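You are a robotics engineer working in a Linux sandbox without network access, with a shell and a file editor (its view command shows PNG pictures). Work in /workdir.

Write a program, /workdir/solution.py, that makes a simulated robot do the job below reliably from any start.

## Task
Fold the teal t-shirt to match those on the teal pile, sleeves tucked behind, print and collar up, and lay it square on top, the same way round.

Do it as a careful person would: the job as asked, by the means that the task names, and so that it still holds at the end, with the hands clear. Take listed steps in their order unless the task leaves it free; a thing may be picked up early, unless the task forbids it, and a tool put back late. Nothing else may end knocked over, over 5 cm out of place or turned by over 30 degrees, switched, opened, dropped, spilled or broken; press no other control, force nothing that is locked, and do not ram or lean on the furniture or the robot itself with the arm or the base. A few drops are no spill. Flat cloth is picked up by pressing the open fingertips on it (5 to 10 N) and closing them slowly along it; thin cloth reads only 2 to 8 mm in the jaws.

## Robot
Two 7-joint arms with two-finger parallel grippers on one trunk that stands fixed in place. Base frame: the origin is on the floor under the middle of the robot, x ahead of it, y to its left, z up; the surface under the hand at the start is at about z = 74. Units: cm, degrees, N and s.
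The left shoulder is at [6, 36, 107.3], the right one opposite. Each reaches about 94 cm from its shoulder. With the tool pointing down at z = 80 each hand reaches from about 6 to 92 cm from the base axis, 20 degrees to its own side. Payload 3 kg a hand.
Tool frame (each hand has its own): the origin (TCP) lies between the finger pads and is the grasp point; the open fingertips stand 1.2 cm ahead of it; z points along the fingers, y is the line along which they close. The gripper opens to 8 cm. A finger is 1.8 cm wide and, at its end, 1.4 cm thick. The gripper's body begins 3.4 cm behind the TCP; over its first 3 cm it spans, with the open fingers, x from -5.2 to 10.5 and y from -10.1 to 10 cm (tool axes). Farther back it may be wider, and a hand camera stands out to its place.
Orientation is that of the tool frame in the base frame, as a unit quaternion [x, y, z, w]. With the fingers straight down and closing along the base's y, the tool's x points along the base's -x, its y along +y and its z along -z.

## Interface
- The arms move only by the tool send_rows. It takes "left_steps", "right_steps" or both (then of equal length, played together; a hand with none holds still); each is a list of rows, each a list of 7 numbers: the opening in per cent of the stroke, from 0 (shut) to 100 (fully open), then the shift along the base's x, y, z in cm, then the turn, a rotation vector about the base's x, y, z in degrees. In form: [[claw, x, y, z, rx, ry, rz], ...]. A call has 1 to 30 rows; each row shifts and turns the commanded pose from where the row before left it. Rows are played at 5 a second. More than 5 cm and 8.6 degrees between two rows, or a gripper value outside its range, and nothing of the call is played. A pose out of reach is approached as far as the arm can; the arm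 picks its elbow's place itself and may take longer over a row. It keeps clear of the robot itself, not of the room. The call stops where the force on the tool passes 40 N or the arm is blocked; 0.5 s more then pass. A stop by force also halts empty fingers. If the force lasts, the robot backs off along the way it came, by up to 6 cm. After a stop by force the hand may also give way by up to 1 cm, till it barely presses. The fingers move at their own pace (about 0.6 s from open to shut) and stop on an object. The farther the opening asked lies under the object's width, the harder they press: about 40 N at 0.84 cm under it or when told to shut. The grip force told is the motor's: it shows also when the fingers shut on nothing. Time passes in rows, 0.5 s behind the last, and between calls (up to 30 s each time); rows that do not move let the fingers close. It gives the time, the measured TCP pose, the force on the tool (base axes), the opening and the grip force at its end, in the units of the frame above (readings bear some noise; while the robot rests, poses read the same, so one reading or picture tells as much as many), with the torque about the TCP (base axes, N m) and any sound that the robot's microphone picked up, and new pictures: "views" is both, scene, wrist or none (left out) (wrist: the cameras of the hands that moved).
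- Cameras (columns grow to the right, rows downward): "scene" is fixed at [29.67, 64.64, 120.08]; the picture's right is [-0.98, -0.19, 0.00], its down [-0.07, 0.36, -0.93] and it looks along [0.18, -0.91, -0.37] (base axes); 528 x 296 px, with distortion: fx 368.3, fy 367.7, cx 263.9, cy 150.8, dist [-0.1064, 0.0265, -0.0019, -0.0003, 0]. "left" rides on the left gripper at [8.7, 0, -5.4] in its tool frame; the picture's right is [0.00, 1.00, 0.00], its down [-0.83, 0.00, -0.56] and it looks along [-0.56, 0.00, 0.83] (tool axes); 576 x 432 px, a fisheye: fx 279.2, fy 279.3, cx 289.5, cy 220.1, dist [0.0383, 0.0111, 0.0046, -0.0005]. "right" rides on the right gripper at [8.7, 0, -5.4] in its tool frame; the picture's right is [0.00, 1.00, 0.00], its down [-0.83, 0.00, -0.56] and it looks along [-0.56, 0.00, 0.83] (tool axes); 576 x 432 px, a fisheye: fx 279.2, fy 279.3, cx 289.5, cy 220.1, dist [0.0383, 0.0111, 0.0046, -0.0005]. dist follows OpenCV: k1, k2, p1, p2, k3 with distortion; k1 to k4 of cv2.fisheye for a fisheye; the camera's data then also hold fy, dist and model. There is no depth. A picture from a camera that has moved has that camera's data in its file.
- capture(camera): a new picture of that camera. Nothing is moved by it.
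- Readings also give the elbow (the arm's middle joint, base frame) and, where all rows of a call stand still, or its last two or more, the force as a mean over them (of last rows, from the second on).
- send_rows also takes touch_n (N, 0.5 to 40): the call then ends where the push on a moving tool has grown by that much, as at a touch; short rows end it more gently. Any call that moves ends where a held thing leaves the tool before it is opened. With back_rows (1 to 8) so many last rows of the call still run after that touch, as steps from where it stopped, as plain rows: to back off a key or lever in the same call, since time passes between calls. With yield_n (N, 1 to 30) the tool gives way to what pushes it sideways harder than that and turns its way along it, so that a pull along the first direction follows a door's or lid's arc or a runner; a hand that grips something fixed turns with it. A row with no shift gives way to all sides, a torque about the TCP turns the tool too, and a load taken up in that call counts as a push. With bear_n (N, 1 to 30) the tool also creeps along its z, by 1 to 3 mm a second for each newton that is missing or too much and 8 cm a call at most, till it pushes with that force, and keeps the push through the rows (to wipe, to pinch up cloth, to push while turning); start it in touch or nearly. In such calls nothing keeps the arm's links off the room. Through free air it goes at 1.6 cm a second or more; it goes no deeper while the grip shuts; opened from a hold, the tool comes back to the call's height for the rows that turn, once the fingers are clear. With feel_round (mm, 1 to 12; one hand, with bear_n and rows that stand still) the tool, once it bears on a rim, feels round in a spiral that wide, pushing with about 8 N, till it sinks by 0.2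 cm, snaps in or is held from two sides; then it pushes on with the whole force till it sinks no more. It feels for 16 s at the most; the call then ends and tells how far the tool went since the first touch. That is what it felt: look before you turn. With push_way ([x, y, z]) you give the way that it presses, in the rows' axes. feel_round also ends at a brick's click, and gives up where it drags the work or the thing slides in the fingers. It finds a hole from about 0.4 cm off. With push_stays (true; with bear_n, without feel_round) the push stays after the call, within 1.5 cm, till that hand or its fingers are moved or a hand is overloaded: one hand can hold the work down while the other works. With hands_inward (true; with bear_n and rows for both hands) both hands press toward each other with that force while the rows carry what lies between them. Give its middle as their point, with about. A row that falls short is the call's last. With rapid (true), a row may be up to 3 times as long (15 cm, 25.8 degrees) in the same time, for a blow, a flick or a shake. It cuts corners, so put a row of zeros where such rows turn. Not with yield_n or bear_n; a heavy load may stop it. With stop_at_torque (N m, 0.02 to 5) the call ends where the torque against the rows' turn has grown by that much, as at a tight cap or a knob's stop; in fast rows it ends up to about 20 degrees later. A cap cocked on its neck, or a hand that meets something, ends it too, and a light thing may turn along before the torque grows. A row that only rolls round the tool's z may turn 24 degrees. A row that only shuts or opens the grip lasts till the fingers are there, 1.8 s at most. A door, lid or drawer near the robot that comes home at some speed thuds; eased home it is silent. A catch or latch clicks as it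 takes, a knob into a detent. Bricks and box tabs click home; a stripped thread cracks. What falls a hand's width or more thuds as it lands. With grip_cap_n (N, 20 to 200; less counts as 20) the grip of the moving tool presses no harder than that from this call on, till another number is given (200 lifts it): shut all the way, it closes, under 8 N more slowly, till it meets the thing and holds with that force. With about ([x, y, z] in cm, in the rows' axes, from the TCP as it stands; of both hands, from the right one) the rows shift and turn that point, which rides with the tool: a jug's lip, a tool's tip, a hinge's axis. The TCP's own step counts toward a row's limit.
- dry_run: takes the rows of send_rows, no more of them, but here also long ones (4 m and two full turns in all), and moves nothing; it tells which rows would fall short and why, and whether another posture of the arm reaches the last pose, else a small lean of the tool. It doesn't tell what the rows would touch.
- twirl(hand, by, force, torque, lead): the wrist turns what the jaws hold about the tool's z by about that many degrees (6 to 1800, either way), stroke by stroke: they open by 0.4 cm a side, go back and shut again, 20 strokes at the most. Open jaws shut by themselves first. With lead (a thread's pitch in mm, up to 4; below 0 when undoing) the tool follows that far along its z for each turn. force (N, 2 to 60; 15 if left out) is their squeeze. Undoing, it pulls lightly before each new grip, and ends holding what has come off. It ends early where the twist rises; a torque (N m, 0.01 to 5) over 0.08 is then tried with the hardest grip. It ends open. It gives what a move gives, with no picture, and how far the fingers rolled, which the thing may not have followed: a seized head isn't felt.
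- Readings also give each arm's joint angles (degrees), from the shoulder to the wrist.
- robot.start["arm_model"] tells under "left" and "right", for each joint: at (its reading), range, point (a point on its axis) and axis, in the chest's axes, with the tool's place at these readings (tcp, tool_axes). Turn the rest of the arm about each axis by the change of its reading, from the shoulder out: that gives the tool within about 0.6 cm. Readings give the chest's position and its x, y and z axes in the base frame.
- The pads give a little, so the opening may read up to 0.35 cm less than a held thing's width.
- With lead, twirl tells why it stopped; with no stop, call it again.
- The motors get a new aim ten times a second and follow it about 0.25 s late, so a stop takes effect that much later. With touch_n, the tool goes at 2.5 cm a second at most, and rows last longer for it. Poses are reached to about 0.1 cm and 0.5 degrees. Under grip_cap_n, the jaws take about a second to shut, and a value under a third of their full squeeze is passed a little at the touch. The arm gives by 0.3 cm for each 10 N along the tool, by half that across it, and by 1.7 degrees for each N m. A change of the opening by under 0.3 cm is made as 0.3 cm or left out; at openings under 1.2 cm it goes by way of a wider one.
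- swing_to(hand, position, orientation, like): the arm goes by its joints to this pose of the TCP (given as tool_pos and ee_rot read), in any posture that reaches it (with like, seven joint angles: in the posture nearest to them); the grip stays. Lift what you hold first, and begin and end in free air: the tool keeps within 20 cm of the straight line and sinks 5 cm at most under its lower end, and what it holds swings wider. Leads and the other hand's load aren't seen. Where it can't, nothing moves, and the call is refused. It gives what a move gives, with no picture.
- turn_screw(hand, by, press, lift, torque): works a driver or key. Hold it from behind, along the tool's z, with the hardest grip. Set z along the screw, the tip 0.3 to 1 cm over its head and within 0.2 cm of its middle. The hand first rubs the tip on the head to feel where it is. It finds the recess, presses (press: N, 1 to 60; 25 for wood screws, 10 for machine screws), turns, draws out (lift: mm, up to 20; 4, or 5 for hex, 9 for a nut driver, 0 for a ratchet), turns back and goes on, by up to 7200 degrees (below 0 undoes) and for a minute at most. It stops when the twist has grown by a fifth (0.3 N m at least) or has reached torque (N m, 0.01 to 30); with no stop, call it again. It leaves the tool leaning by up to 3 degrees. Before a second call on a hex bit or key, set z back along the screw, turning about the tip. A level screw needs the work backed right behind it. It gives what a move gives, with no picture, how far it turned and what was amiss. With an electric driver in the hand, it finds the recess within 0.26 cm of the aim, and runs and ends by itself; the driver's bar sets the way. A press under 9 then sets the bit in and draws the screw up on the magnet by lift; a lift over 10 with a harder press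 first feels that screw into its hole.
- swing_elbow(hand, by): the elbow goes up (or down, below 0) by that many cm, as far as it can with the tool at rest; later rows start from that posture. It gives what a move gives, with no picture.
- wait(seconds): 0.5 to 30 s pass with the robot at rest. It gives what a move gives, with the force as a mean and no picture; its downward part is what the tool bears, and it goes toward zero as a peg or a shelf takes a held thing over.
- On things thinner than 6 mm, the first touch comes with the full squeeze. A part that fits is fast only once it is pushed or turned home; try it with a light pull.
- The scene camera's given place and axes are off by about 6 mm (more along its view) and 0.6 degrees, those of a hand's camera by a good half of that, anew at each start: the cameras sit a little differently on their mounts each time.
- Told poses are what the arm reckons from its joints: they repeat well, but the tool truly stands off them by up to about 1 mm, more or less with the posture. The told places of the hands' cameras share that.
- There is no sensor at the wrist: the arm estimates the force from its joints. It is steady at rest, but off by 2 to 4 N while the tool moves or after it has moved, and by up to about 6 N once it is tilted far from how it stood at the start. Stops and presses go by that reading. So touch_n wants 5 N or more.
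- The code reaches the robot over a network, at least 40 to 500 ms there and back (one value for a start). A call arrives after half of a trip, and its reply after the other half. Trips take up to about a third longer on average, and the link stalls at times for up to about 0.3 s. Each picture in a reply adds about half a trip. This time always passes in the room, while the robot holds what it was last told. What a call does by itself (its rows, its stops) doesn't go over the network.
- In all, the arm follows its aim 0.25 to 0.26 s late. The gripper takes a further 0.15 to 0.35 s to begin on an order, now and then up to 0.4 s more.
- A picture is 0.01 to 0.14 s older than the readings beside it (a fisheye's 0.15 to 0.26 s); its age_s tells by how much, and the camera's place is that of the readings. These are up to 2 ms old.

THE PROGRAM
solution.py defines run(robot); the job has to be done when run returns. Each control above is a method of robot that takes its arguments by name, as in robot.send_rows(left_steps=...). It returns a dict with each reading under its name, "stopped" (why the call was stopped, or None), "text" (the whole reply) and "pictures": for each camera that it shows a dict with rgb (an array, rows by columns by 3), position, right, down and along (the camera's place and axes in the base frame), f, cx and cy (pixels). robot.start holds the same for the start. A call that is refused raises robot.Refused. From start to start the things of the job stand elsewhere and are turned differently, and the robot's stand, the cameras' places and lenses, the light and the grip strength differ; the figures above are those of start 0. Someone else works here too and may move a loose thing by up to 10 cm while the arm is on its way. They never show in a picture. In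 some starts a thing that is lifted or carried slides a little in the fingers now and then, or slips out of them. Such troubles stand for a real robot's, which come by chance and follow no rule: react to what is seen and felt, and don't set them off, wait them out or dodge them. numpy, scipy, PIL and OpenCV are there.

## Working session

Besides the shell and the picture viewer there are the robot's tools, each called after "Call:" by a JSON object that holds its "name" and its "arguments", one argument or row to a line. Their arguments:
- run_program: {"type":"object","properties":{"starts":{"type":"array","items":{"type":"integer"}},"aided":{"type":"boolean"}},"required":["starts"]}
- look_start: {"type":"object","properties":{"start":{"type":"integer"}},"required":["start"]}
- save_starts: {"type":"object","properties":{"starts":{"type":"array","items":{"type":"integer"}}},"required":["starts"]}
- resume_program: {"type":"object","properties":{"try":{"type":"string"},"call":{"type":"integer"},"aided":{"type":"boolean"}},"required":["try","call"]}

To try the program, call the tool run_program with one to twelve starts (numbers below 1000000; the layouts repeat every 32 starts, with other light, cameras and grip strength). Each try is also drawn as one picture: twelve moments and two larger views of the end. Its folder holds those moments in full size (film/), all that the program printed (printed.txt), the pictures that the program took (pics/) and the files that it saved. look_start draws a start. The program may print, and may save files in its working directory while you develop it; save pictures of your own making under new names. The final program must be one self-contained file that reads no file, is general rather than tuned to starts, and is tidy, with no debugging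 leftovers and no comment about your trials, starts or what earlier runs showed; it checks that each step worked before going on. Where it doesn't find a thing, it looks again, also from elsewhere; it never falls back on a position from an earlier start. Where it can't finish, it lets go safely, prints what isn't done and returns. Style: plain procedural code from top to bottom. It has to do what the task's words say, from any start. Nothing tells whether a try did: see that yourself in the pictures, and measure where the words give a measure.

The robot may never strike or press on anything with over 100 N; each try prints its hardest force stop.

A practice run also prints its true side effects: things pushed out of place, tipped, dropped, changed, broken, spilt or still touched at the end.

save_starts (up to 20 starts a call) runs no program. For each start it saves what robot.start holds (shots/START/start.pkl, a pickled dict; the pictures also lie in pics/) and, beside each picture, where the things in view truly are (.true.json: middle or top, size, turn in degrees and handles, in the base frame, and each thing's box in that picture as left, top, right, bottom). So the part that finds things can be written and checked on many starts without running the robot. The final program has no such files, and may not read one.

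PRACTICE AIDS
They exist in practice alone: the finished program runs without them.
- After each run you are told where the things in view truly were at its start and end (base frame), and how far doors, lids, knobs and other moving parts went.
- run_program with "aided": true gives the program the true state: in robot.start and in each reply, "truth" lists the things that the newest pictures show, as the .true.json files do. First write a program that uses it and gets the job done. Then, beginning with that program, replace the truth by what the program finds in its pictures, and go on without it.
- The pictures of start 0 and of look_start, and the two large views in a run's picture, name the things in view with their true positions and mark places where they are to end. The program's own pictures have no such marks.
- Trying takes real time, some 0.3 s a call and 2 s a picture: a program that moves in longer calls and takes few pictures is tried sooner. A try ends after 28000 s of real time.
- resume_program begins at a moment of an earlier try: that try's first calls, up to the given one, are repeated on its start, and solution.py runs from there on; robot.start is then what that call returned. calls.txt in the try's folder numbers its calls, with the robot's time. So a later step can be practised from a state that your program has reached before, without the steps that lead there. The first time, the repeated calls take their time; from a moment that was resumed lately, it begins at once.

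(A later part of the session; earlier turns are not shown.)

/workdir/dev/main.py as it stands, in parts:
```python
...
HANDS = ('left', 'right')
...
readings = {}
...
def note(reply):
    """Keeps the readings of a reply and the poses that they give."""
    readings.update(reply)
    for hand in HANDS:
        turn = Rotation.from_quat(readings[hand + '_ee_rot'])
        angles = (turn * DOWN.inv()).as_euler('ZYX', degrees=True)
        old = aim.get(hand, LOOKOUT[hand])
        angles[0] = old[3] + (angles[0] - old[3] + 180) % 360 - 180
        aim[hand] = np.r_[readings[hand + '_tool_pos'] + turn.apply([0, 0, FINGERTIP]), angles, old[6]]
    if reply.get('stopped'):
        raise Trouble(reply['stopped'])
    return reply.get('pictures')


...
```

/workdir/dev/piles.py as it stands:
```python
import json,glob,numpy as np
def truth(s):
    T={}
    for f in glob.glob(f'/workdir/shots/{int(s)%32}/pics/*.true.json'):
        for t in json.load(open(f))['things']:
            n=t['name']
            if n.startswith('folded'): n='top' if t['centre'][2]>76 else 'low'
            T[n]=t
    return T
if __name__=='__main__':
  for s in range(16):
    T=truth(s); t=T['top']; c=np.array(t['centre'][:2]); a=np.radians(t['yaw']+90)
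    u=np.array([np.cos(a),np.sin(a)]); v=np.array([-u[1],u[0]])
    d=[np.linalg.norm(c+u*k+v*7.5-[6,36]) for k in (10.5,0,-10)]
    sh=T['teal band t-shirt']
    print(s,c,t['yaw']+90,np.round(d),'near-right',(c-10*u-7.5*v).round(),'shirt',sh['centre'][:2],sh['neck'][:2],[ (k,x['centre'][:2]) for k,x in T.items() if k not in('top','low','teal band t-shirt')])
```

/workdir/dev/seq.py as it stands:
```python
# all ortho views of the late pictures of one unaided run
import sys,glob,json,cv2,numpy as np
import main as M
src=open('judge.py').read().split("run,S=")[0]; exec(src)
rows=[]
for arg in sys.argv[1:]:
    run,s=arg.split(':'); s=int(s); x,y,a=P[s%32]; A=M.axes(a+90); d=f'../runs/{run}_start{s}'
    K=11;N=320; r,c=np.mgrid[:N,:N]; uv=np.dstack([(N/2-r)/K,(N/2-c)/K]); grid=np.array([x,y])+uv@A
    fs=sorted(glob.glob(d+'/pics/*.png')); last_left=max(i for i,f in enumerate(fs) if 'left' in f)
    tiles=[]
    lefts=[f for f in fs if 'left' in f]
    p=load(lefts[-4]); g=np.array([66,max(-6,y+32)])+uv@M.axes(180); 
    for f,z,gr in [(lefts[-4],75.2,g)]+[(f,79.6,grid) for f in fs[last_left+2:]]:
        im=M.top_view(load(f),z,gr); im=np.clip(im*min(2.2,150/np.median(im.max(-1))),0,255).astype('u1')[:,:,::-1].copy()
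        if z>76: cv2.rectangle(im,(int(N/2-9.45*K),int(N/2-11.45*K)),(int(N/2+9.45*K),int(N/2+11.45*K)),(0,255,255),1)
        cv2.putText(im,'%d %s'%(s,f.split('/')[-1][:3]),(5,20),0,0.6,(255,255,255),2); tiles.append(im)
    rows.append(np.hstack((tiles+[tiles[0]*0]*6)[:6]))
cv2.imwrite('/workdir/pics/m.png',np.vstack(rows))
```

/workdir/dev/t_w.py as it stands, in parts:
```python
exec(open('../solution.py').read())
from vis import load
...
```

View /workdir/pics/m.png

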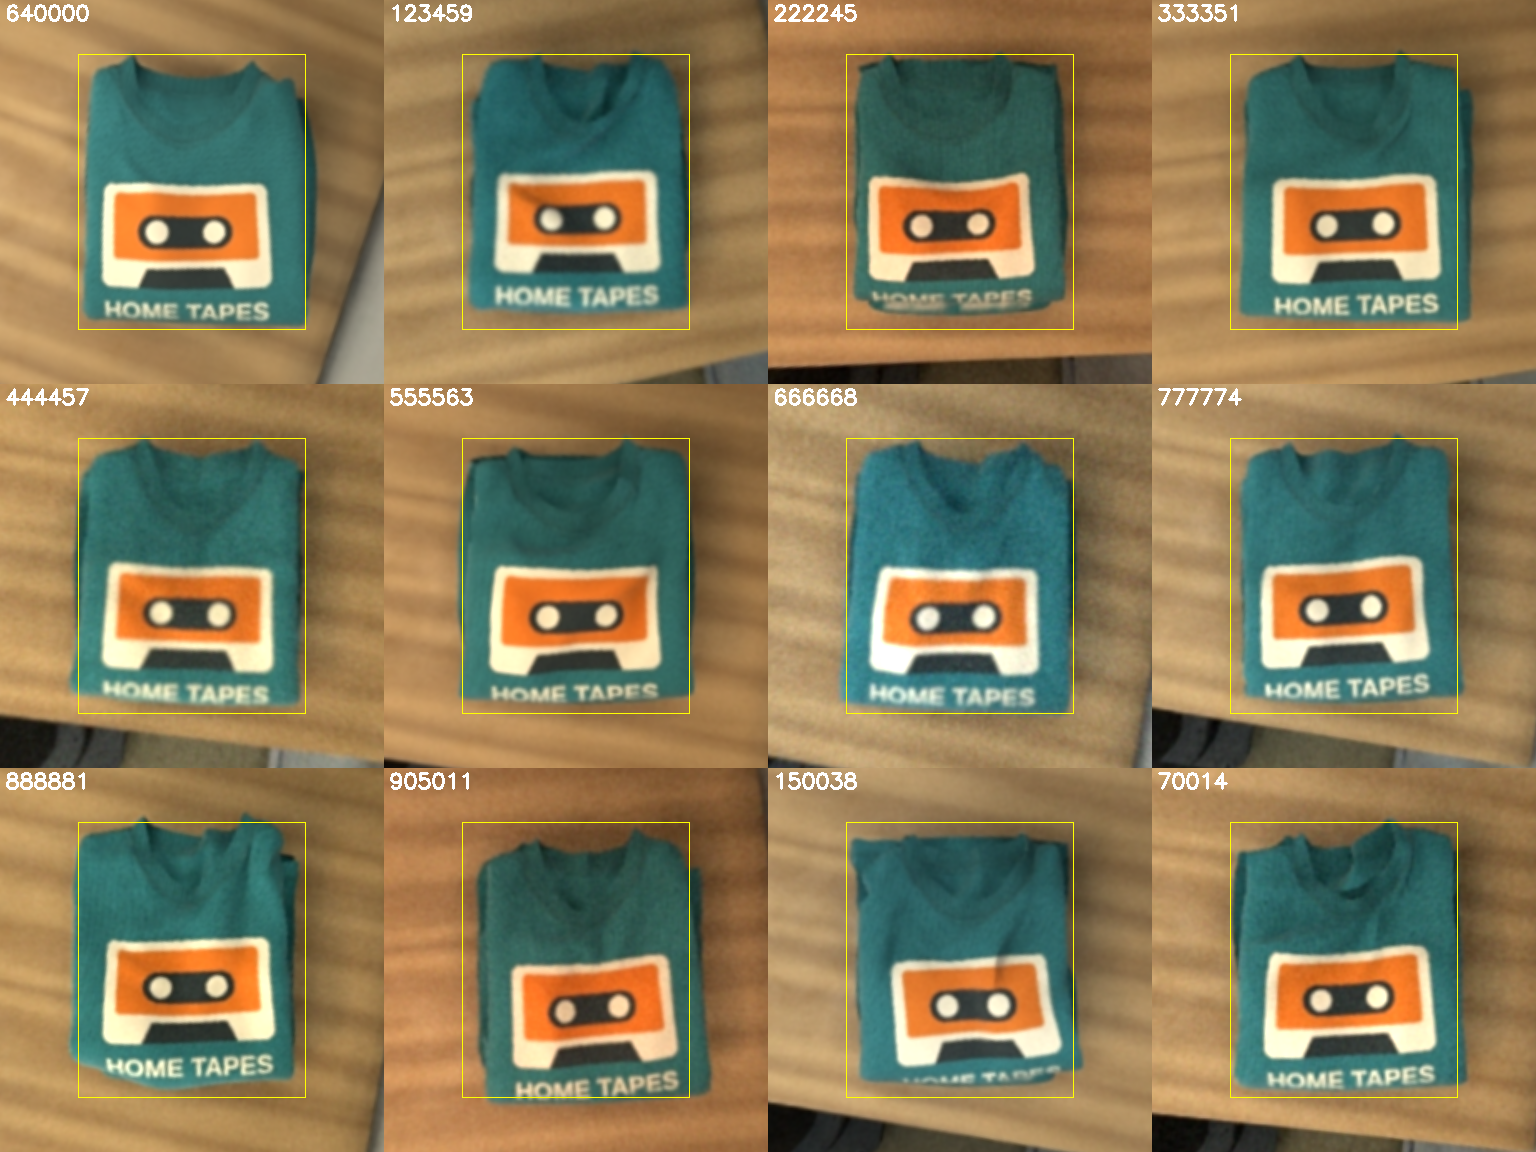

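```bash
cd /workdir/dev; cp main.py main_v11.py; python - <<'E'
s=open('main.py').read()
s=s.replace('''    readings.update(reply)
''','''    readings.update(reply)
    import traceback
    names=[f.name for f in traceback.extract_stack()[-6:-1]]
    big=max(np.linalg.norm(readings[h+'_wrist_force']) for h in HANDS)
    if reply.get('stopped') or big>18 or 'stop' in reply.get('text','').lower():
        print(readings.get('time_s'),names,'STOP',reply.get('stopped'),readings['left_wrist_force'],readings['right_wrist_force'],readings['left_grip_width'],readings['right_grip_width'],reply.get('text','')[:260].replace('\\n',' | '))
''',1)
open('../solution.py','w').write(s)
E
python - <<'E'
import cv2,numpy as np
ims=[cv2.imread(f'/workdir/runs/042_start{s}/film.png')[600:1000] for s in (888881,905011,150038)]
cv2.imwrite('/workdir/pics/ends.png',np.vstack(ims))
E
```

```text
(no output)
```

View /workdir/pics/ends.png

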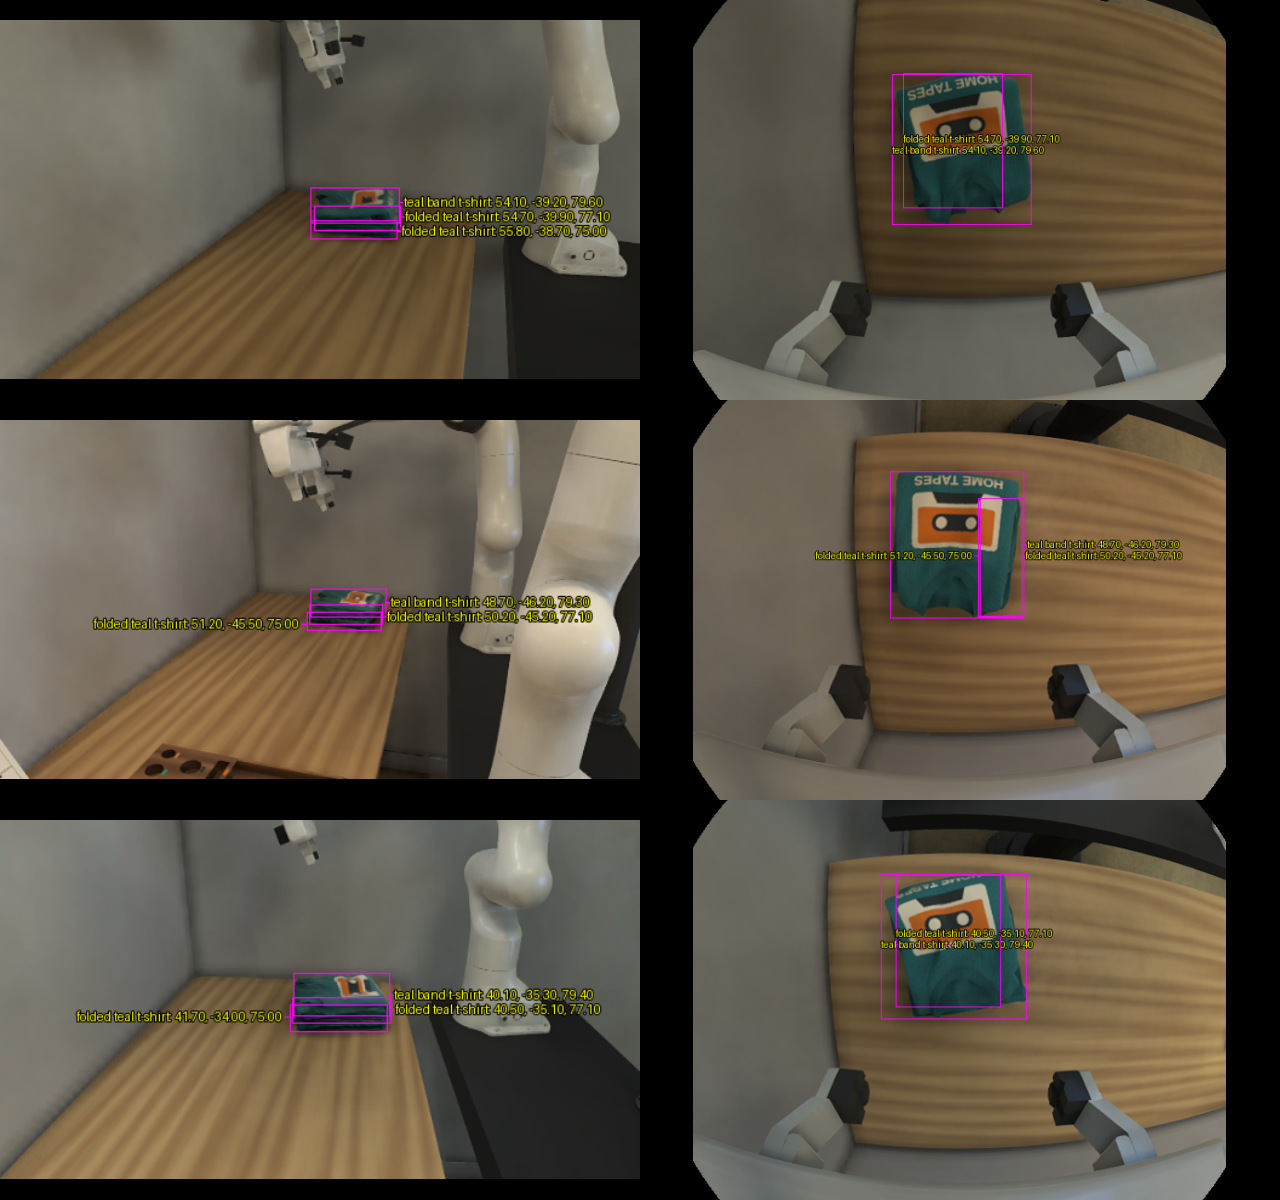

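Call:
{"name": "run_program", "arguments": {
  "starts": [444457,777774,222245,905011],
  "aided": true
}}

```text
start 444457: the program ran to its end; ended at 196 s after 63 calls; force stops 0; side effects: none; picture: runs/043_start444457/film.png
truly, at the start (base frame, cm): teal band t-shirt middle [50.8, -2.1, 74.2], its own corners (two of the hem, then the upper outer ends) [[27.4, -18.3, 74.2], [28.0, 15.0, 74.2], [62.7, 22.9, 74.3], [61.8, -27.5, 74.2]], the middle of its top edge [71.1, -2.5, 74.2], 100% lying open; folded teal t-shirt middle [39.2, -33.1, 77.1], turned -83.0 degrees; folded teal t-shirt middle [40.4, -32.2, 75.0], turned -86.0 degrees; cleaning caddy middle [45.5, 49.0, 75.3], turned -90.0 degrees
truly, at the end (base frame, cm): teal band t-shirt middle [39.1, -32.7, 79.4], its own corners (two of the hem, then the upper outer ends) [[48.0, -30.0, 79.0], [48.8, -35.6, 79.1], [40.5, -27.5, 79.5], [41.4, -38.4, 79.1]], the middle of its top edge [50.1, -32.2, 78.9], 25% lying open; folded teal t-shirt middle [39.2, -33.0, 77.1], turned -84.0 degrees; folded teal t-shirt middle [40.4, -32.2, 75.0], turned -87.0 degrees
16.6 ['<module>', 'run', 'survey', 'feel_pile', 'play'] STOP stopped in row 24 (right hand): the force on the tool changed by as much as was asked; the commanded pose now lies on the row's line, as far along as the tool got [0.0, -1.4, 0.0] [-1.3, -1.4, 3.5] 8.01 8.01 time_s: 16.6 | left_tool_pos: [46.28, 11.99, 120.16] | left_ee_rot: [-0.002, 0.992, -0.001, -0.13] | left_wrist_force: [0.0, -1.4, 0.0] | left_wrist_torque: [0.2, 0.02, -0.13] | left_grip_width: 8.01 | left_grip_force: 0.1 | left_joint angles: [14.5, -8.2, 12.1, 106.6, 8.5,

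start 777774: the program ran to its end; ended at 214 s after 63 calls; force stops 0; side effects: none; picture: runs/043_start777774/film.png
truly, at the start (base frame, cm): teal band t-shirt middle [51.4, 3.6, 74.2], its own corners (two of the hem, then the upper outer ends) [[28.8, -13.8, 74.2], [27.7, 19.5, 74.2], [62.0, 29.2, 74.2], [63.7, -21.2, 74.3]], the middle of its top edge [71.7, 4.3, 74.2], 100% lying open; folded teal t-shirt middle [39.3, -38.9, 77.1], turned -81.0 degrees; folded teal t-shirt middle [40.4, -37.8, 75.0], turned -83.0 degrees; cleaning caddy middle [45.6, 49.0, 75.3], turned -90.0 degrees
truly, at the end (base frame, cm): teal band t-shirt middle [39.5, -38.9, 79.5], its own corners (two of the hem, then the upper outer ends) [[48.0, -34.0, 79.1], [48.5, -40.3, 79.6], [41.0, -34.4, 79.7], [42.2, -42.6, 79.1]], the middle of its top edge [50.2, -37.5, 78.6], 26% lying open; folded teal t-shirt middle [39.3, -38.9, 77.1], turned -81.0 degrees; folded teal t-shirt middle [40.4, -37.8, 75.0], turned -84.0 degrees
17.6 ['<module>', 'run', 'survey', 'feel_pile', 'play'] STOP stopped in row 20 (right hand): the force on the tool changed by as much as was asked; the commanded pose now lies on the row's line, as far along as the tool got [-1.0, -1.2, -0.1] [-0.6, -0.8, 3.1] 7.99 7.99 time_s: 17.6 | left_tool_pos: [46.27, 11.98, 120.15] | left_ee_rot: [0.0, 0.991, 0.0, -0.131] | left_wrist_force: [-1.0, -1.2, -0.1] | left_wrist_torque: [0.08, -0.24, 0.06] | left_grip_width: 7.99 | left_grip_force: 0.0 | left_joint angles: [12.3, -8.2, 14.2, 106.5, 8.6, 9

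start 222245: the program ran to its end; ended at 194 s after 63 calls; force stops 0; side effects: none; picture: runs/043_start222245/film.png
truly, at the start (base frame, cm): teal band t-shirt middle [55.9, 3.4, 74.2], its own corners (two of the hem, then the upper outer ends) [[37.7, -18.6, 74.2], [29.3, 13.7, 74.2], [60.7, 30.7, 74.3], [73.3, -18.2, 74.3]], the middle of its top edge [75.5, 8.5, 74.2], 100% lying open; folded teal t-shirt middle [40.5, -34.1, 77.1], turned -92.0 degrees; folded teal t-shirt middle [41.5, -34.0, 75.0], turned -94.0 degrees; cleaning caddy middle [45.5, 49.0, 75.3], turned -90.0 degrees
truly, at the end (base frame, cm): teal band t-shirt middle [40.7, -33.7, 79.5], its own corners (two of the hem, then the upper outer ends) [[52.0, -30.5, 79.2], [50.3, -36.8, 79.4], [42.5, -28.1, 80.0], [40.5, -39.7, 79.2]], the middle of its top edge [50.7, -33.4, 78.8], 26% lying open; folded teal t-shirt middle [40.5, -34.1, 77.1], turned -92.0 degrees; folded teal t-shirt middle [41.5, -34.0, 75.0], turned -94.0 degrees
14.6 ['<module>', 'run', 'survey', 'feel_pile', 'play'] STOP stopped in row 16 (right hand): the force on the tool changed by as much as was asked; the commanded pose now lies on the row's line, as far along as the tool got [-1.3, -1.0, -1.8] [-3.1, 0.2, 3.6] 8.0 8.0 time_s: 14.6 | left_tool_pos: [46.29, 11.97, 120.22] | left_ee_rot: [-0.002, 0.992, 0.0, -0.128] | left_wrist_force: [-1.3, -1.0, -1.8] | left_wrist_torque: [0.01, -0.3, -0.09] | left_grip_width: 8.0 | left_grip_force: 0.0 | left_joint angles: [13.4, -8.3, 13.1, 106.6, 8.5,

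start 905011: the program ran to its end; ended at 198 s after 62 calls; force stops 0; side effects: none; picture: runs/043_start905011/film.png
truly, at the start (base frame, cm): teal band t-shirt middle [55.0, -3.3, 74.2], its own corners (two of the hem, then the upper outer ends) [[32.5, -20.7, 74.2], [31.3, 12.6, 74.2], [65.6, 22.4, 74.3], [67.4, -28.1, 74.3]], the middle of its top edge [75.3, -2.5, 74.2], 100% lying open; folded teal t-shirt middle [50.2, -45.2, 77.1], turned -97.0 degrees; folded teal t-shirt middle [51.2, -45.5, 75.0], turned -100.0 degrees; cleaning caddy middle [50.5, 44.0, 75.3], turned -90.0 degrees
truly, at the end (base frame, cm): teal band t-shirt middle [49.5, -45.8, 79.4], its own corners (two of the hem, then the upper outer ends) [[59.2, -42.4, 79.2], [57.0, -50.0, 79.0], [52.0, -41.3, 80.2], [52.9, -49.9, 79.0]], the middle of its top edge [60.1, -48.3, 79.0], 26% lying open; folded teal t-shirt middle [50.2, -45.2, 77.1], turned -97.0 degrees; folded teal t-shirt middle [51.2, -45.5, 75.0], turned -100.0 degrees
14.9 ['<module>', 'run', 'survey', 'feel_pile', 'play'] STOP stopped in row 16 (right hand): the force on the tool changed by as much as was asked; the commanded pose now lies on the row's line, as far along as the tool got [0.1, 0.4, 0.4] [0.5, 0.7, 3.6] 8.0 8.0 time_s: 14.9 | left_tool_pos: [46.31, 11.99, 120.2] | left_ee_rot: [-0.002, 0.991, -0.002, -0.131] | left_wrist_force: [0.1, 0.4, 0.4] | left_wrist_torque: [-0.04, -0.04, 0.14] | left_grip_width: 8.0 | left_grip_force: 0.0 | left_joint angles: [16.2, -8.1, 10.4, 106.4, 8.4,
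```

```bash
cd /workdir; cp dev/main_v11.py solution.py
```

```text
(no output)
```

```bash
cd /workdir; cmp solution.py runs/042_start444457/solution.py && echo same; python - <<'E'
for s in (444457,777774,222245,905011):
    for r in ('042','043'):
        L=[l.split() for l in open(f'runs/{r}_start{s}/calls.txt')]
        t=[0]+[float(l[1]) for l in L]
        print(s,r,' '.join('%4.1f%s'%(t[i+1]-t[i],'S' if L[i][3]=='swing_to' else ' ') for i in range(len(L))).replace('  ',' '))
    print()
E
```

```text
same
444457 042  2.6  2.1  2.2  2.9  1.4  6.7  2.9  1.4  4.9  1.5  4.4  6.7  5.4  1.5  4.4  1.4  4.4  6.6  5.4  1.4  2.5S 2.4S 2.3  1.5  8.3  6.2  7.1  2.0  2.2S 1.9S 1.9  2.0  4.4S 1.5  2.0  5.9  1.7  2.7S 2.3  2.0  3.5S 2.7S 2.1  1.4  4.7  3.2  3.1  6.7  0.8  5.4  0.9  5.5  2.2  2.8S 2.6S 1.6  2.5  3.5  1.0  1.7  3.6  1.1  2.4 
444457 043  2.6  2.2  2.2  2.7  1.5  5.4  2.9  1.4  4.9  1.4  5.2 11.1  5.3  1.5  4.5  1.4  3.9  6.7  5.4  1.4  2.6S 2.3S 2.3  1.4  4.3  6.4  2.6  2.0  2.2S 1.9S 1.5  2.6  4.4S 1.4  2.1  5.8  1.7  2.5S 3.0  2.1  3.5S 2.8S 2.1  1.5  5.5  3.3  2.8  6.7  0.9  5.6  0.9  5.6  2.5  2.8S 2.6S 1.6  2.5  3.7  1.1  1.6  3.7  1.1  2.4 

777774 042  2.7  2.6  2.5  3.1  1.7  5.8  3.1  1.7  5.4  2.0  4.7 11.3  5.7  1.7  4.5  1.9  4.5  6.9  5.5  1.6  2.9S 2.7S 2.5  2.1  4.8  6.5  2.9  2.1  2.4S 2.1S 2.2  2.1  4.6S 2.2  2.3  6.3  2.0  2.6S 2.5  2.3  3.8S 3.0S 2.3  1.8  5.3  3.5  3.2  6.9  1.1  5.9  1.1  5.9  2.4  2.7S 2.7S 2.0  2.9  3.9  1.3  1.8  3.7  1.3  2.7 
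777774 043  2.7  2.6  2.6  3.1  1.7  4.9  3.0  1.7  5.4  1.9  4.3 11.3  5.6  1.7  4.6  1.9  4.3 11.3  5.6  1.7  2.9S 2.7S 2.5  1.9  4.1  6.5  2.8  2.1  2.6S 2.0S 1.7  2.9  4.6S 1.8  2.3  6.3  2.0  2.7S 3.2  2.4  3.7S 3.0S 2.3  1.8  5.7  3.5  3.2  6.9  1.1  5.9  1.1  5.8  2.4  2.7S 2.6S 2.1  2.8  3.9  1.4  1.9  3.9  1.2  2.7 

222245 042  2.4  2.1  2.1  2.9  1.6  3.2  2.8  1.5  4.7  1.5  4.2 11.0  5.3  1.4  4.1  1.4  4.0  7.2  5.4  1.4  2.4S 2.3S 2.2  1.3  4.6  1.4  6.2  3.0  2.0  2.2S 1.8S 1.4  1.8  4.6S 2.0  2.0  6.4  1.7  2.4S 2.3  1.9  3.5S 2.8S 2.0  1.4  5.2  3.2  3.1  6.5  5.3  0.8  5.3  2.4  2.8S 2.6S 1.6  2.6  3.6  1.0  1.6  3.6  1.0  2.5 
222245 043  2.4  2.1  2.1  2.7  1.5  3.8  2.8  1.4  4.8  1.4  3.9 11.0  5.3  1.4  4.2  1.3  3.8 11.1  5.2  1.4  2.4S 2.3S 2.2  1.5  3.8  1.9  6.2  3.1  2.5  2.3S 1.7S 1.4  2.5  4.7S 1.4  2.0  6.4  1.7  2.5S 2.2  2.0  3.7S 2.8S 2.0  2.1  4.4  3.2  2.8  6.4  5.4  0.8  5.2  2.2  2.8S 2.7S 1.6  2.5  3.6  1.0  1.6  3.7  1.0  2.4 

905011 042  2.4  2.5  2.1  2.8  1.5  4.0  2.9  1.4  4.6  1.4  3.8 11.1  5.4  1.4  4.2  1.4  3.7 11.1  5.3  1.4  2.4S 2.2S 2.2  1.4  3.6  1.7  6.2  7.0  2.6  2.1S 1.8S 2.1  1.9  4.5S 1.4  2.0  6.1  2.3  3.2S 2.2  2.3  3.4S 2.9S 2.0  1.4  5.7  3.3  2.8  6.4  5.5  0.9  6.0  2.4  3.1S 2.5S 2.3  2.6  3.6  1.2  1.6  3.5  1.1  2.5 
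905011 043  2.4  2.4  2.1  2.8  1.4  3.8  2.8  1.4  4.7  1.4  3.6 11.0  5.2  1.5  4.1  1.4  4.6 11.1  5.5  1.4  2.4S 2.3S 2.2  1.4  7.6  6.3  2.6  2.6  2.8S 1.8S 1.4  1.8  4.4S 1.4  2.0  6.1  1.7  2.4S 2.2  2.4  3.4S 2.9S 2.1  1.3  5.2  3.3  2.7  6.4  5.5  0.9  5.8  2.2  3.1S 2.7S 2.2  2.6  3.5  1.1  1.6  3.6  1.0  2.4 
```

Call:
{"name": "run_program", "arguments": {
  "starts": [480016,320018,864020,96023,576025,704026,256028,928031,416027,800013]
}}

```text
start 480016: the program ran to its end; ended at 207 s after 63 calls; force stops 0; side effects: none; picture: runs/044_start480016/film.png
truly, at the start (base frame, cm): teal band t-shirt middle [56.5, -2.4, 74.2], its own corners (two of the hem, then the upper outer ends) [[33.1, -18.7, 74.2], [33.7, 14.6, 74.2], [68.4, 22.6, 74.3], [67.5, -27.8, 74.3]], the middle of its top edge [76.8, -2.8, 74.2], 100% lying open; folded teal t-shirt middle [45.2, -44.4, 77.1], turned -83.0 degrees; folded teal t-shirt middle [46.4, -43.5, 75.0], turned -86.0 degrees; cleaning caddy middle [50.6, 44.0, 75.3], turned -90.0 degrees
truly, at the end (base frame, cm): teal band t-shirt middle [44.7, -45.0, 79.4], its own corners (two of the hem, then the upper outer ends) [[53.7, -39.9, 79.6], [54.3, -47.3, 79.1], [45.5, -40.4, 79.7], [44.8, -49.2, 79.0]], the middle of its top edge [55.7, -42.5, 78.3], 28% lying open; folded teal t-shirt middle [45.2, -44.4, 77.1], turned -83.0 degrees; folded teal t-shirt middle [46.4, -43.5, 75.0], turned -86.0 degrees

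start 320018: the program ran to its end; ended at 215 s after 63 calls; force stops 0; side effects: none; picture: runs/044_start320018/film.png
truly, at the start (base frame, cm): teal band t-shirt middle [48.4, -4.3, 74.2], its own corners (two of the hem, then the upper outer ends) [[25.5, -21.3, 74.2], [25.0, 12.0, 74.2], [59.5, 21.1, 74.3], [60.2, -29.3, 74.2]], the middle of its top edge [68.7, -3.9, 74.2], 100% lying open; folded teal t-shirt middle [43.3, -46.5, 77.1], turned -69.0 degrees; folded teal t-shirt middle [44.1, -45.6, 75.0], turned -72.0 degrees; cleaning caddy middle [45.5, 39.0, 75.3], turned -90.0 degrees
truly, at the end (base frame, cm): teal band t-shirt middle [42.8, -47.3, 79.5], its own corners (two of the hem, then the upper outer ends) [[50.0, -40.3, 79.1], [52.5, -47.8, 79.1], [43.0, -41.8, 79.5], [45.7, -50.8, 79.0]], the middle of its top edge [53.5, -44.2, 78.3], 27% lying open; folded teal t-shirt middle [43.3, -46.5, 77.1], turned -69.0 degrees; folded teal t-shirt middle [44.1, -45.6, 75.0], turned -72.0 degrees

start 864020: the program ran to its end; ended at 201 s after 63 calls; force stops 0; side effects: none; picture: runs/044_start864020/film.png
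truly, at the start (base frame, cm): teal band t-shirt middle [52.8, 9.8, 74.2], its own corners (two of the hem, then the upper outer ends) [[29.7, -6.9, 74.2], [29.6, 26.4, 74.2], [64.2, 35.1, 74.3], [64.4, -15.4, 74.3]], the middle of its top edge [73.1, 9.9, 74.2], 100% lying open; folded teal t-shirt middle [54.2, -33.8, 77.1], turned -84.0 degrees; folded teal t-shirt middle [55.4, -33.0, 75.0], turned -87.0 degrees; cleaning caddy middle [45.5, 54.0, 75.3], turned -90.0 degrees
truly, at the end (base frame, cm): teal band t-shirt middle [54.0, -34.3, 79.4], its own corners (two of the hem, then the upper outer ends) [[62.7, -29.8, 79.2], [62.5, -36.8, 79.0], [55.4, -28.4, 79.5], [57.6, -39.5, 79.1]], the middle of its top edge [65.0, -32.6, 78.3], 27% lying open; folded teal t-shirt middle [54.2, -33.8, 77.1], turned -84.0 degrees; folded teal t-shirt middle [55.4, -33.0, 75.0], turned -87.0 degrees

start 96023: the program ran to its end; ended at 198 s after 63 calls; force stops 0; side effects: none; picture: runs/044_start96023/film.png
truly, at the start (base frame, cm): teal band t-shirt middle [56.3, 2.4, 74.2], its own corners (two of the hem, then the upper outer ends) [[36.8, -18.4, 74.2], [30.3, 14.3, 74.2], [62.7, 29.4, 74.3], [72.5, -20.1, 74.3]], the middle of its top edge [76.2, 6.4, 74.2], 100% lying open; folded teal t-shirt middle [43.0, -35.1, 77.1], turned -85.0 degrees; folded teal t-shirt middle [44.2, -34.3, 75.0], turned -87.0 degrees; cleaning caddy middle [45.5, 49.0, 75.3], turned -90.0 degrees
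truly, at the end (base frame, cm): teal band t-shirt middle [42.2, -35.2, 79.4], its own corners (two of the hem, then the upper outer ends) [[51.3, -31.4, 79.3], [51.4, -38.8, 79.7], [44.1, -30.3, 79.5], [45.1, -38.9, 79.0]], the middle of its top edge [53.0, -35.5, 78.7], 27% lying open; folded teal t-shirt middle [43.0, -35.1, 77.1], turned -85.0 degrees; folded teal t-shirt middle [44.2, -34.3, 75.0], turned -87.0 degrees

start 576025: the program ran to its end; ended at 239 s after 69 calls; force stops 0; side effects: none; picture: runs/044_start576025/film.png
truly, at the start (base frame, cm): teal band t-shirt middle [54.5, 1.6, 74.2], its own corners (two of the hem, then the upper outer ends) [[32.4, -16.4, 74.2], [30.4, 16.8, 74.2], [64.5, 27.4, 74.3], [67.4, -23.0, 74.3]], the middle of its top edge [74.8, 2.7, 74.2], 100% lying open; folded teal t-shirt middle [46.5, -38.8, 77.1], turned -67.0 degrees; folded teal t-shirt middle [47.3, -38.1, 75.0], turned -69.0 degrees; cleaning caddy middle [45.5, 49.0, 75.3], turned -90.0 degrees
truly, at the end (base frame, cm): teal band t-shirt middle [45.4, -38.7, 79.3], its own corners (two of the hem, then the upper outer ends) [[52.1, -31.1, 79.3], [54.2, -37.9, 79.3], [44.2, -32.6, 79.5], [49.2, -39.6, 79.4]], the middle of its top edge [56.0, -36.1, 78.3], 28% lying open; folded teal t-shirt middle [46.5, -38.8, 77.1], turned -67.0 degrees; folded teal t-shirt middle [47.3, -38.1, 75.0], turned -69.0 degrees

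start 704026: the program ran to its end; ended at 203 s after 63 calls; force stops 0; side effects: none; picture: runs/044_start704026/film.png
truly, at the start (base frame, cm): teal band t-shirt middle [53.6, 0.0, 74.2], its own corners (two of the hem, then the upper outer ends) [[32.6, -19.3, 74.2], [28.6, 13.8, 74.2], [62.0, 26.4, 74.3], [68.0, -23.7, 74.3]], the middle of its top edge [73.7, 2.4, 74.2], 100% lying open; folded teal t-shirt middle [51.4, -44.5, 77.1], turned -77.0 degrees; folded teal t-shirt middle [52.5, -43.3, 75.0], turned -80.0 degrees; cleaning caddy middle [45.5, 44.0, 75.3], turned -90.0 degrees
truly, at the end (base frame, cm): teal band t-shirt middle [50.7, -45.6, 79.4], its own corners (two of the hem, then the upper outer ends) [[59.3, -39.8, 79.2], [59.7, -46.8, 79.1], [51.3, -40.0, 79.7], [55.1, -49.8, 79.1]], the middle of its top edge [61.8, -43.5, 78.3], 27% lying open; folded teal t-shirt middle [51.4, -44.5, 77.1], turned -77.0 degrees; folded teal t-shirt middle [52.5, -43.3, 75.0], turned -80.0 degrees

start 256028: the program ran to its end; ended at 194 s after 62 calls; force stops 0; side effects: none; picture: runs/044_start256028/film.png
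truly, at the start (base frame, cm): teal band t-shirt middle [53.9, 6.3, 74.2], its own corners (two of the hem, then the upper outer ends) [[28.3, -6.3, 74.2], [33.8, 26.6, 74.2], [69.4, 29.3, 74.3], [61.0, -20.5, 74.3]], the middle of its top edge [73.9, 2.9, 74.2], 100% lying open; folded teal t-shirt middle [48.1, -39.4, 77.1], turned -62.0 degrees; folded teal t-shirt middle [48.7, -38.9, 75.0], turned -64.0 degrees; cleaning caddy middle [45.6, 49.0, 75.3], turned -90.0 degrees
truly, at the end (base frame, cm): teal band t-shirt middle [47.6, -40.4, 79.6], its own corners (two of the hem, then the upper outer ends) [[53.8, -32.7, 79.2], [57.4, -39.1, 79.1], [45.7, -35.4, 80.1], [51.4, -41.7, 79.0]], the middle of its top edge [56.6, -35.5, 79.3], 26% lying open; folded teal t-shirt middle [48.1, -39.4, 77.1], turned -62.0 degrees; folded teal t-shirt middle [48.7, -38.9, 75.0], turned -64.0 degrees

start 928031: the program ran to its end; ended at 213 s after 63 calls; force stops 0; side effects: none; picture: runs/044_start928031/film.png
truly, at the start (base frame, cm): teal band t-shirt middle [52.4, 6.2, 74.2], its own corners (two of the hem, then the upper outer ends) [[29.1, -10.3, 74.2], [29.4, 23.0, 74.2], [64.0, 31.3, 74.3], [63.7, -19.1, 74.3]], the middle of its top edge [72.7, 6.1, 74.2], 100% lying open; folded teal t-shirt middle [40.4, -41.2, 77.1], turned -79.0 degrees; folded teal t-shirt middle [41.4, -40.0, 75.0], turned -82.0 degrees; cleaning caddy middle [45.5, 49.0, 75.3], turned -90.0 degrees
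truly, at the end (base frame, cm): teal band t-shirt middle [39.6, -41.2, 79.5], its own corners (two of the hem, then the upper outer ends) [[47.6, -34.8, 78.9], [49.9, -43.9, 79.1], [40.3, -35.7, 79.7], [42.3, -44.7, 79.0]], the middle of its top edge [49.0, -38.8, 80.0], 27% lying open; folded teal t-shirt middle [40.4, -41.2, 77.1], turned -79.0 degrees; folded teal t-shirt middle [41.4, -40.0, 75.0], turned -82.0 degrees

start 416027: the program ran to its end; ended at 212 s after 64 calls; force stops 0; side effects: none; picture: runs/044_start416027/film.png
truly, at the start (base frame, cm): teal band t-shirt middle [53.6, 4.0, 74.2], its own corners (two of the hem, then the upper outer ends) [[35.7, -18.2, 74.2], [26.8, 13.9, 74.2], [58.0, 31.3, 74.3], [71.4, -17.3, 74.3]], the middle of its top edge [73.1, 9.3, 74.2], 100% lying open; folded teal t-shirt middle [42.8, -38.2, 77.1], turned -62.0 degrees; folded teal t-shirt middle [43.4, -37.7, 75.0], turned -65.0 degrees; cleaning caddy middle [45.6, 49.0, 75.3], turned -90.0 degrees
truly, at the end (base frame, cm): teal band t-shirt middle [41.6, -38.6, 79.5], its own corners (two of the hem, then the upper outer ends) [[48.4, -30.9, 79.0], [51.6, -36.6, 79.1], [41.0, -32.9, 79.8], [42.4, -41.5, 78.6]], the middle of its top edge [50.7, -33.5, 78.9], 27% lying open; folded teal t-shirt middle [42.8, -38.2, 77.1], turned -62.0 degrees; folded teal t-shirt middle [43.4, -37.7, 75.0], turned -65.0 degrees

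start 800013: the program ran to its end; ended at 210 s after 66 calls; force stops 0; side effects: none; picture: runs/044_start800013/film.png
truly, at the start (base frame, cm): teal band t-shirt middle [53.0, 0.6, 74.2], its own corners (two of the hem, then the upper outer ends) [[29.7, -15.8, 74.2], [30.1, 17.5, 74.2], [64.8, 25.7, 74.3], [64.2, -24.8, 74.3]], the middle of its top edge [73.3, 0.4, 74.2], 100% lying open; folded teal t-shirt middle [52.0, -49.8, 77.1], turned -80.0 degrees; folded teal t-shirt middle [53.1, -48.6, 75.0], turned -83.0 degrees; cleaning caddy middle [50.5, 44.0, 75.3], turned -90.0 degrees
truly, at the end (base frame, cm): teal band t-shirt middle [51.7, -50.4, 79.4], its own corners (two of the hem, then the upper outer ends) [[59.8, -45.0, 79.1], [61.1, -52.7, 79.3], [52.1, -46.4, 79.6], [55.9, -53.1, 78.9]], the middle of its top edge [61.0, -51.1, 79.1], 26% lying open; folded teal t-shirt middle [52.0, -49.8, 77.1], turned -80.0 degrees; folded teal t-shirt middle [53.1, -48.6, 75.0], turned -83.0 degrees
```

```bash
cd /workdir/dev; python judge.py 044 480016 320018 864020 96023 576025 704026 256028 928031 416027 800013
```

```text
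480016 pile u -10.7..10.6 v -9.0..9.0 | end u -10.5..11.3 v -10.3..8.6 
320018 pile u -10.5..10.8 v -9.2..8.7 | end u -10.8..11.3 v -10.5..8.2 
864020 pile u -10.8..10.7 v -9.2..8.8 | end u -10.6..11.7 v -10.5..8.7 
96023 pile u -10.6..11.1 v -9.2..9.1 | end u -10.7..11.2 v -10.3..10.1 
576025 pile u -10.6..10.5 v -9.2..8.7 | end u -10.8..10.9 v -9.7..9.8 
704026 pile u -10.9..10.2 v -9.5..8.3 | end u -11.8..10.8 v -10.9..7.8 
256028 pile u -10.8..10.8 v -9.0..9.2 | end u -10.4..10.3 v -11.2..9.2 
928031 pile u -10.8..10.8 v -8.5..9.6 | end u -11.1..11.7 v -10.0..10.4 
416027 pile u -10.9..10.5 v -8.8..9.3 | end u -11.2..10.0 v -9.2..9.7 
800013 pile u -10.6..10.7 v -8.9..8.9 | end u -10.2..11.4 v -10.1..9.3 
```

View /workdir/pics/m.png

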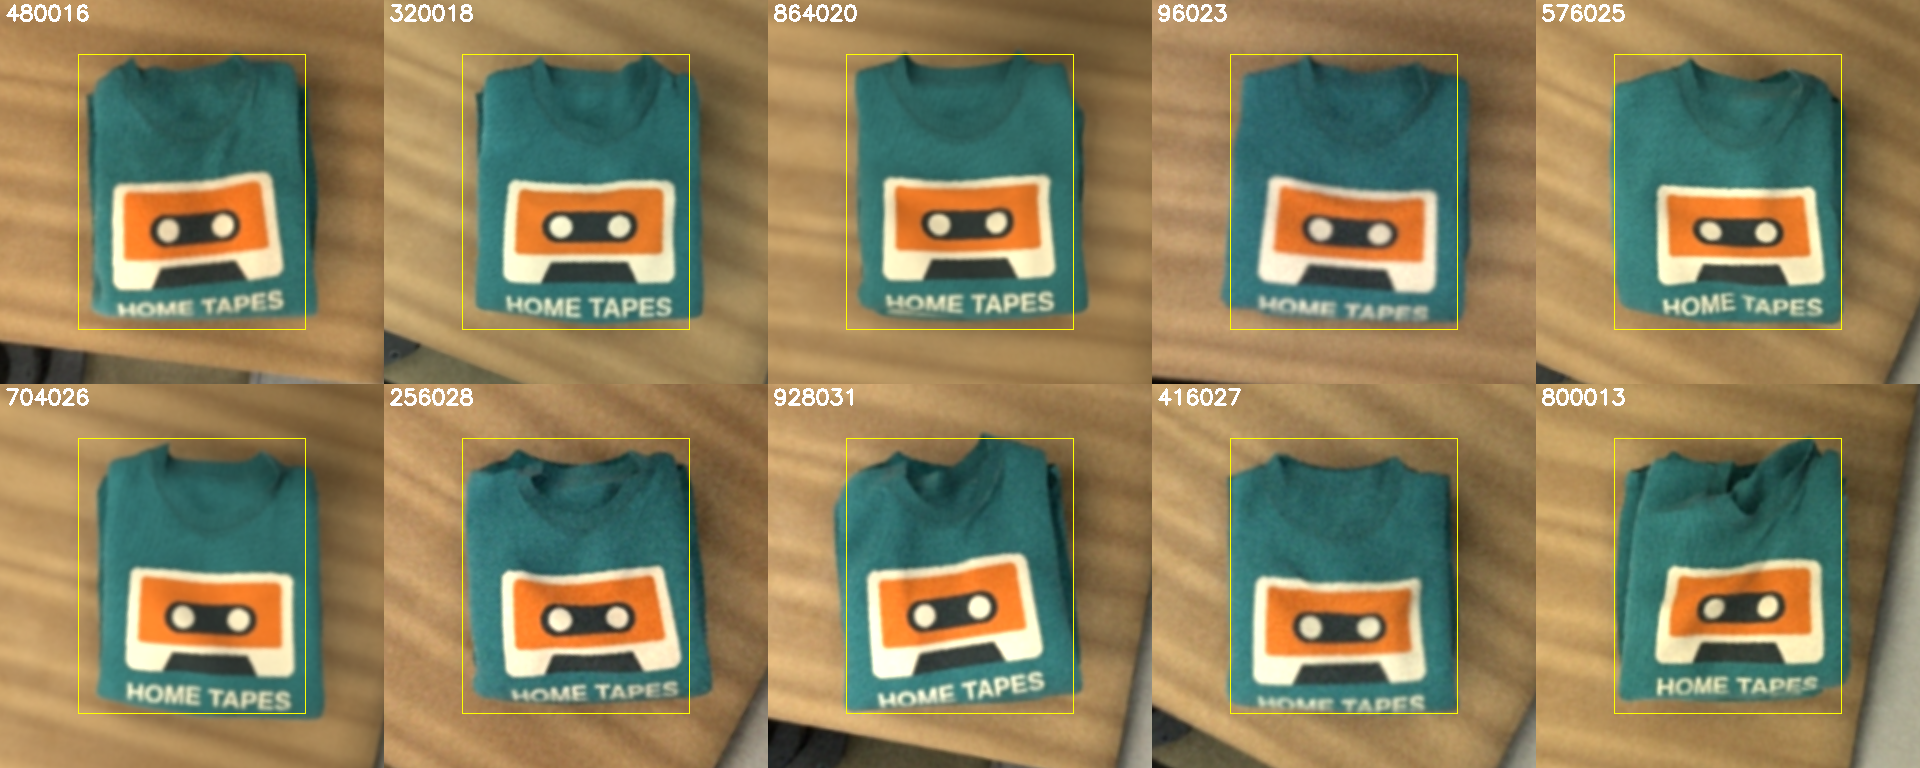

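```bash
cd /workdir/dev; python seq.py 044:800013 044:928031 044:256028; cd ..; cmp solution.py runs/044_start800013/solution.py && cmp solution.py runs/041_start1032/solution.py && echo "final file = tested file"; grep -n "dbg\|traceback\|open(\|truth" solution.py; cat runs/044_start800013/printed.txt
```

```text
final file = tested file
```

View /workdir/pics/m.png

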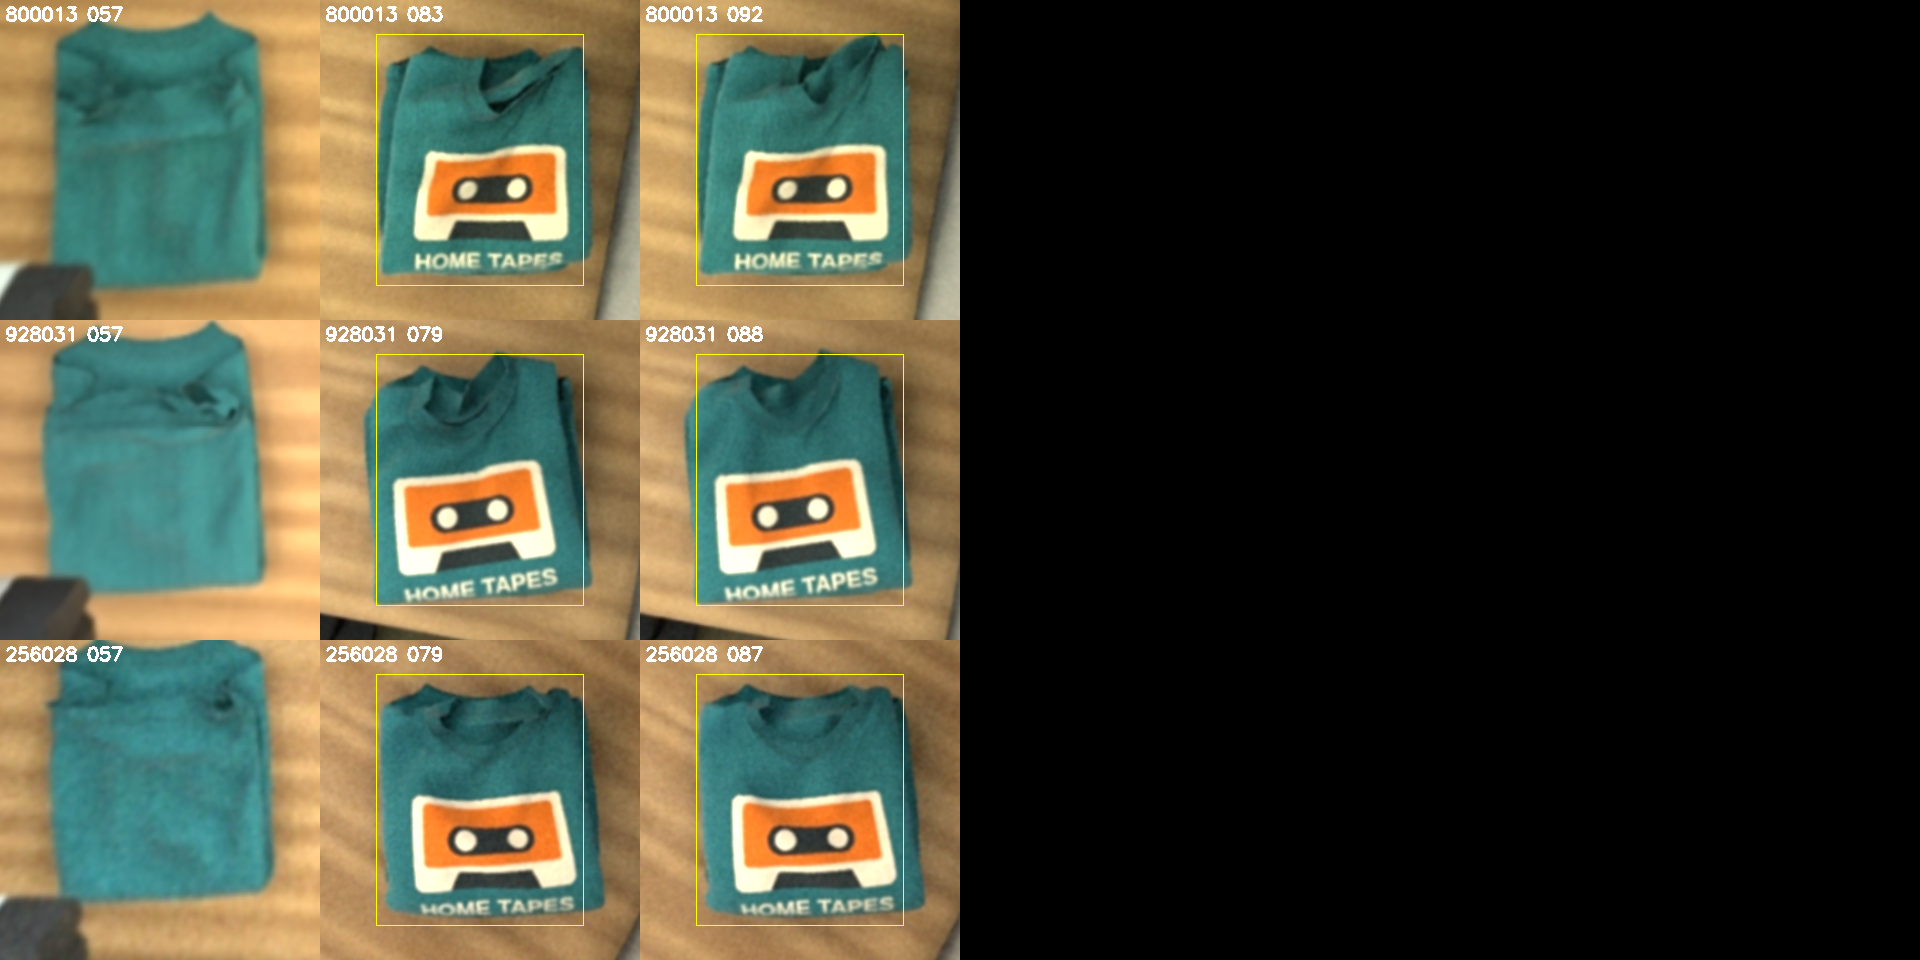

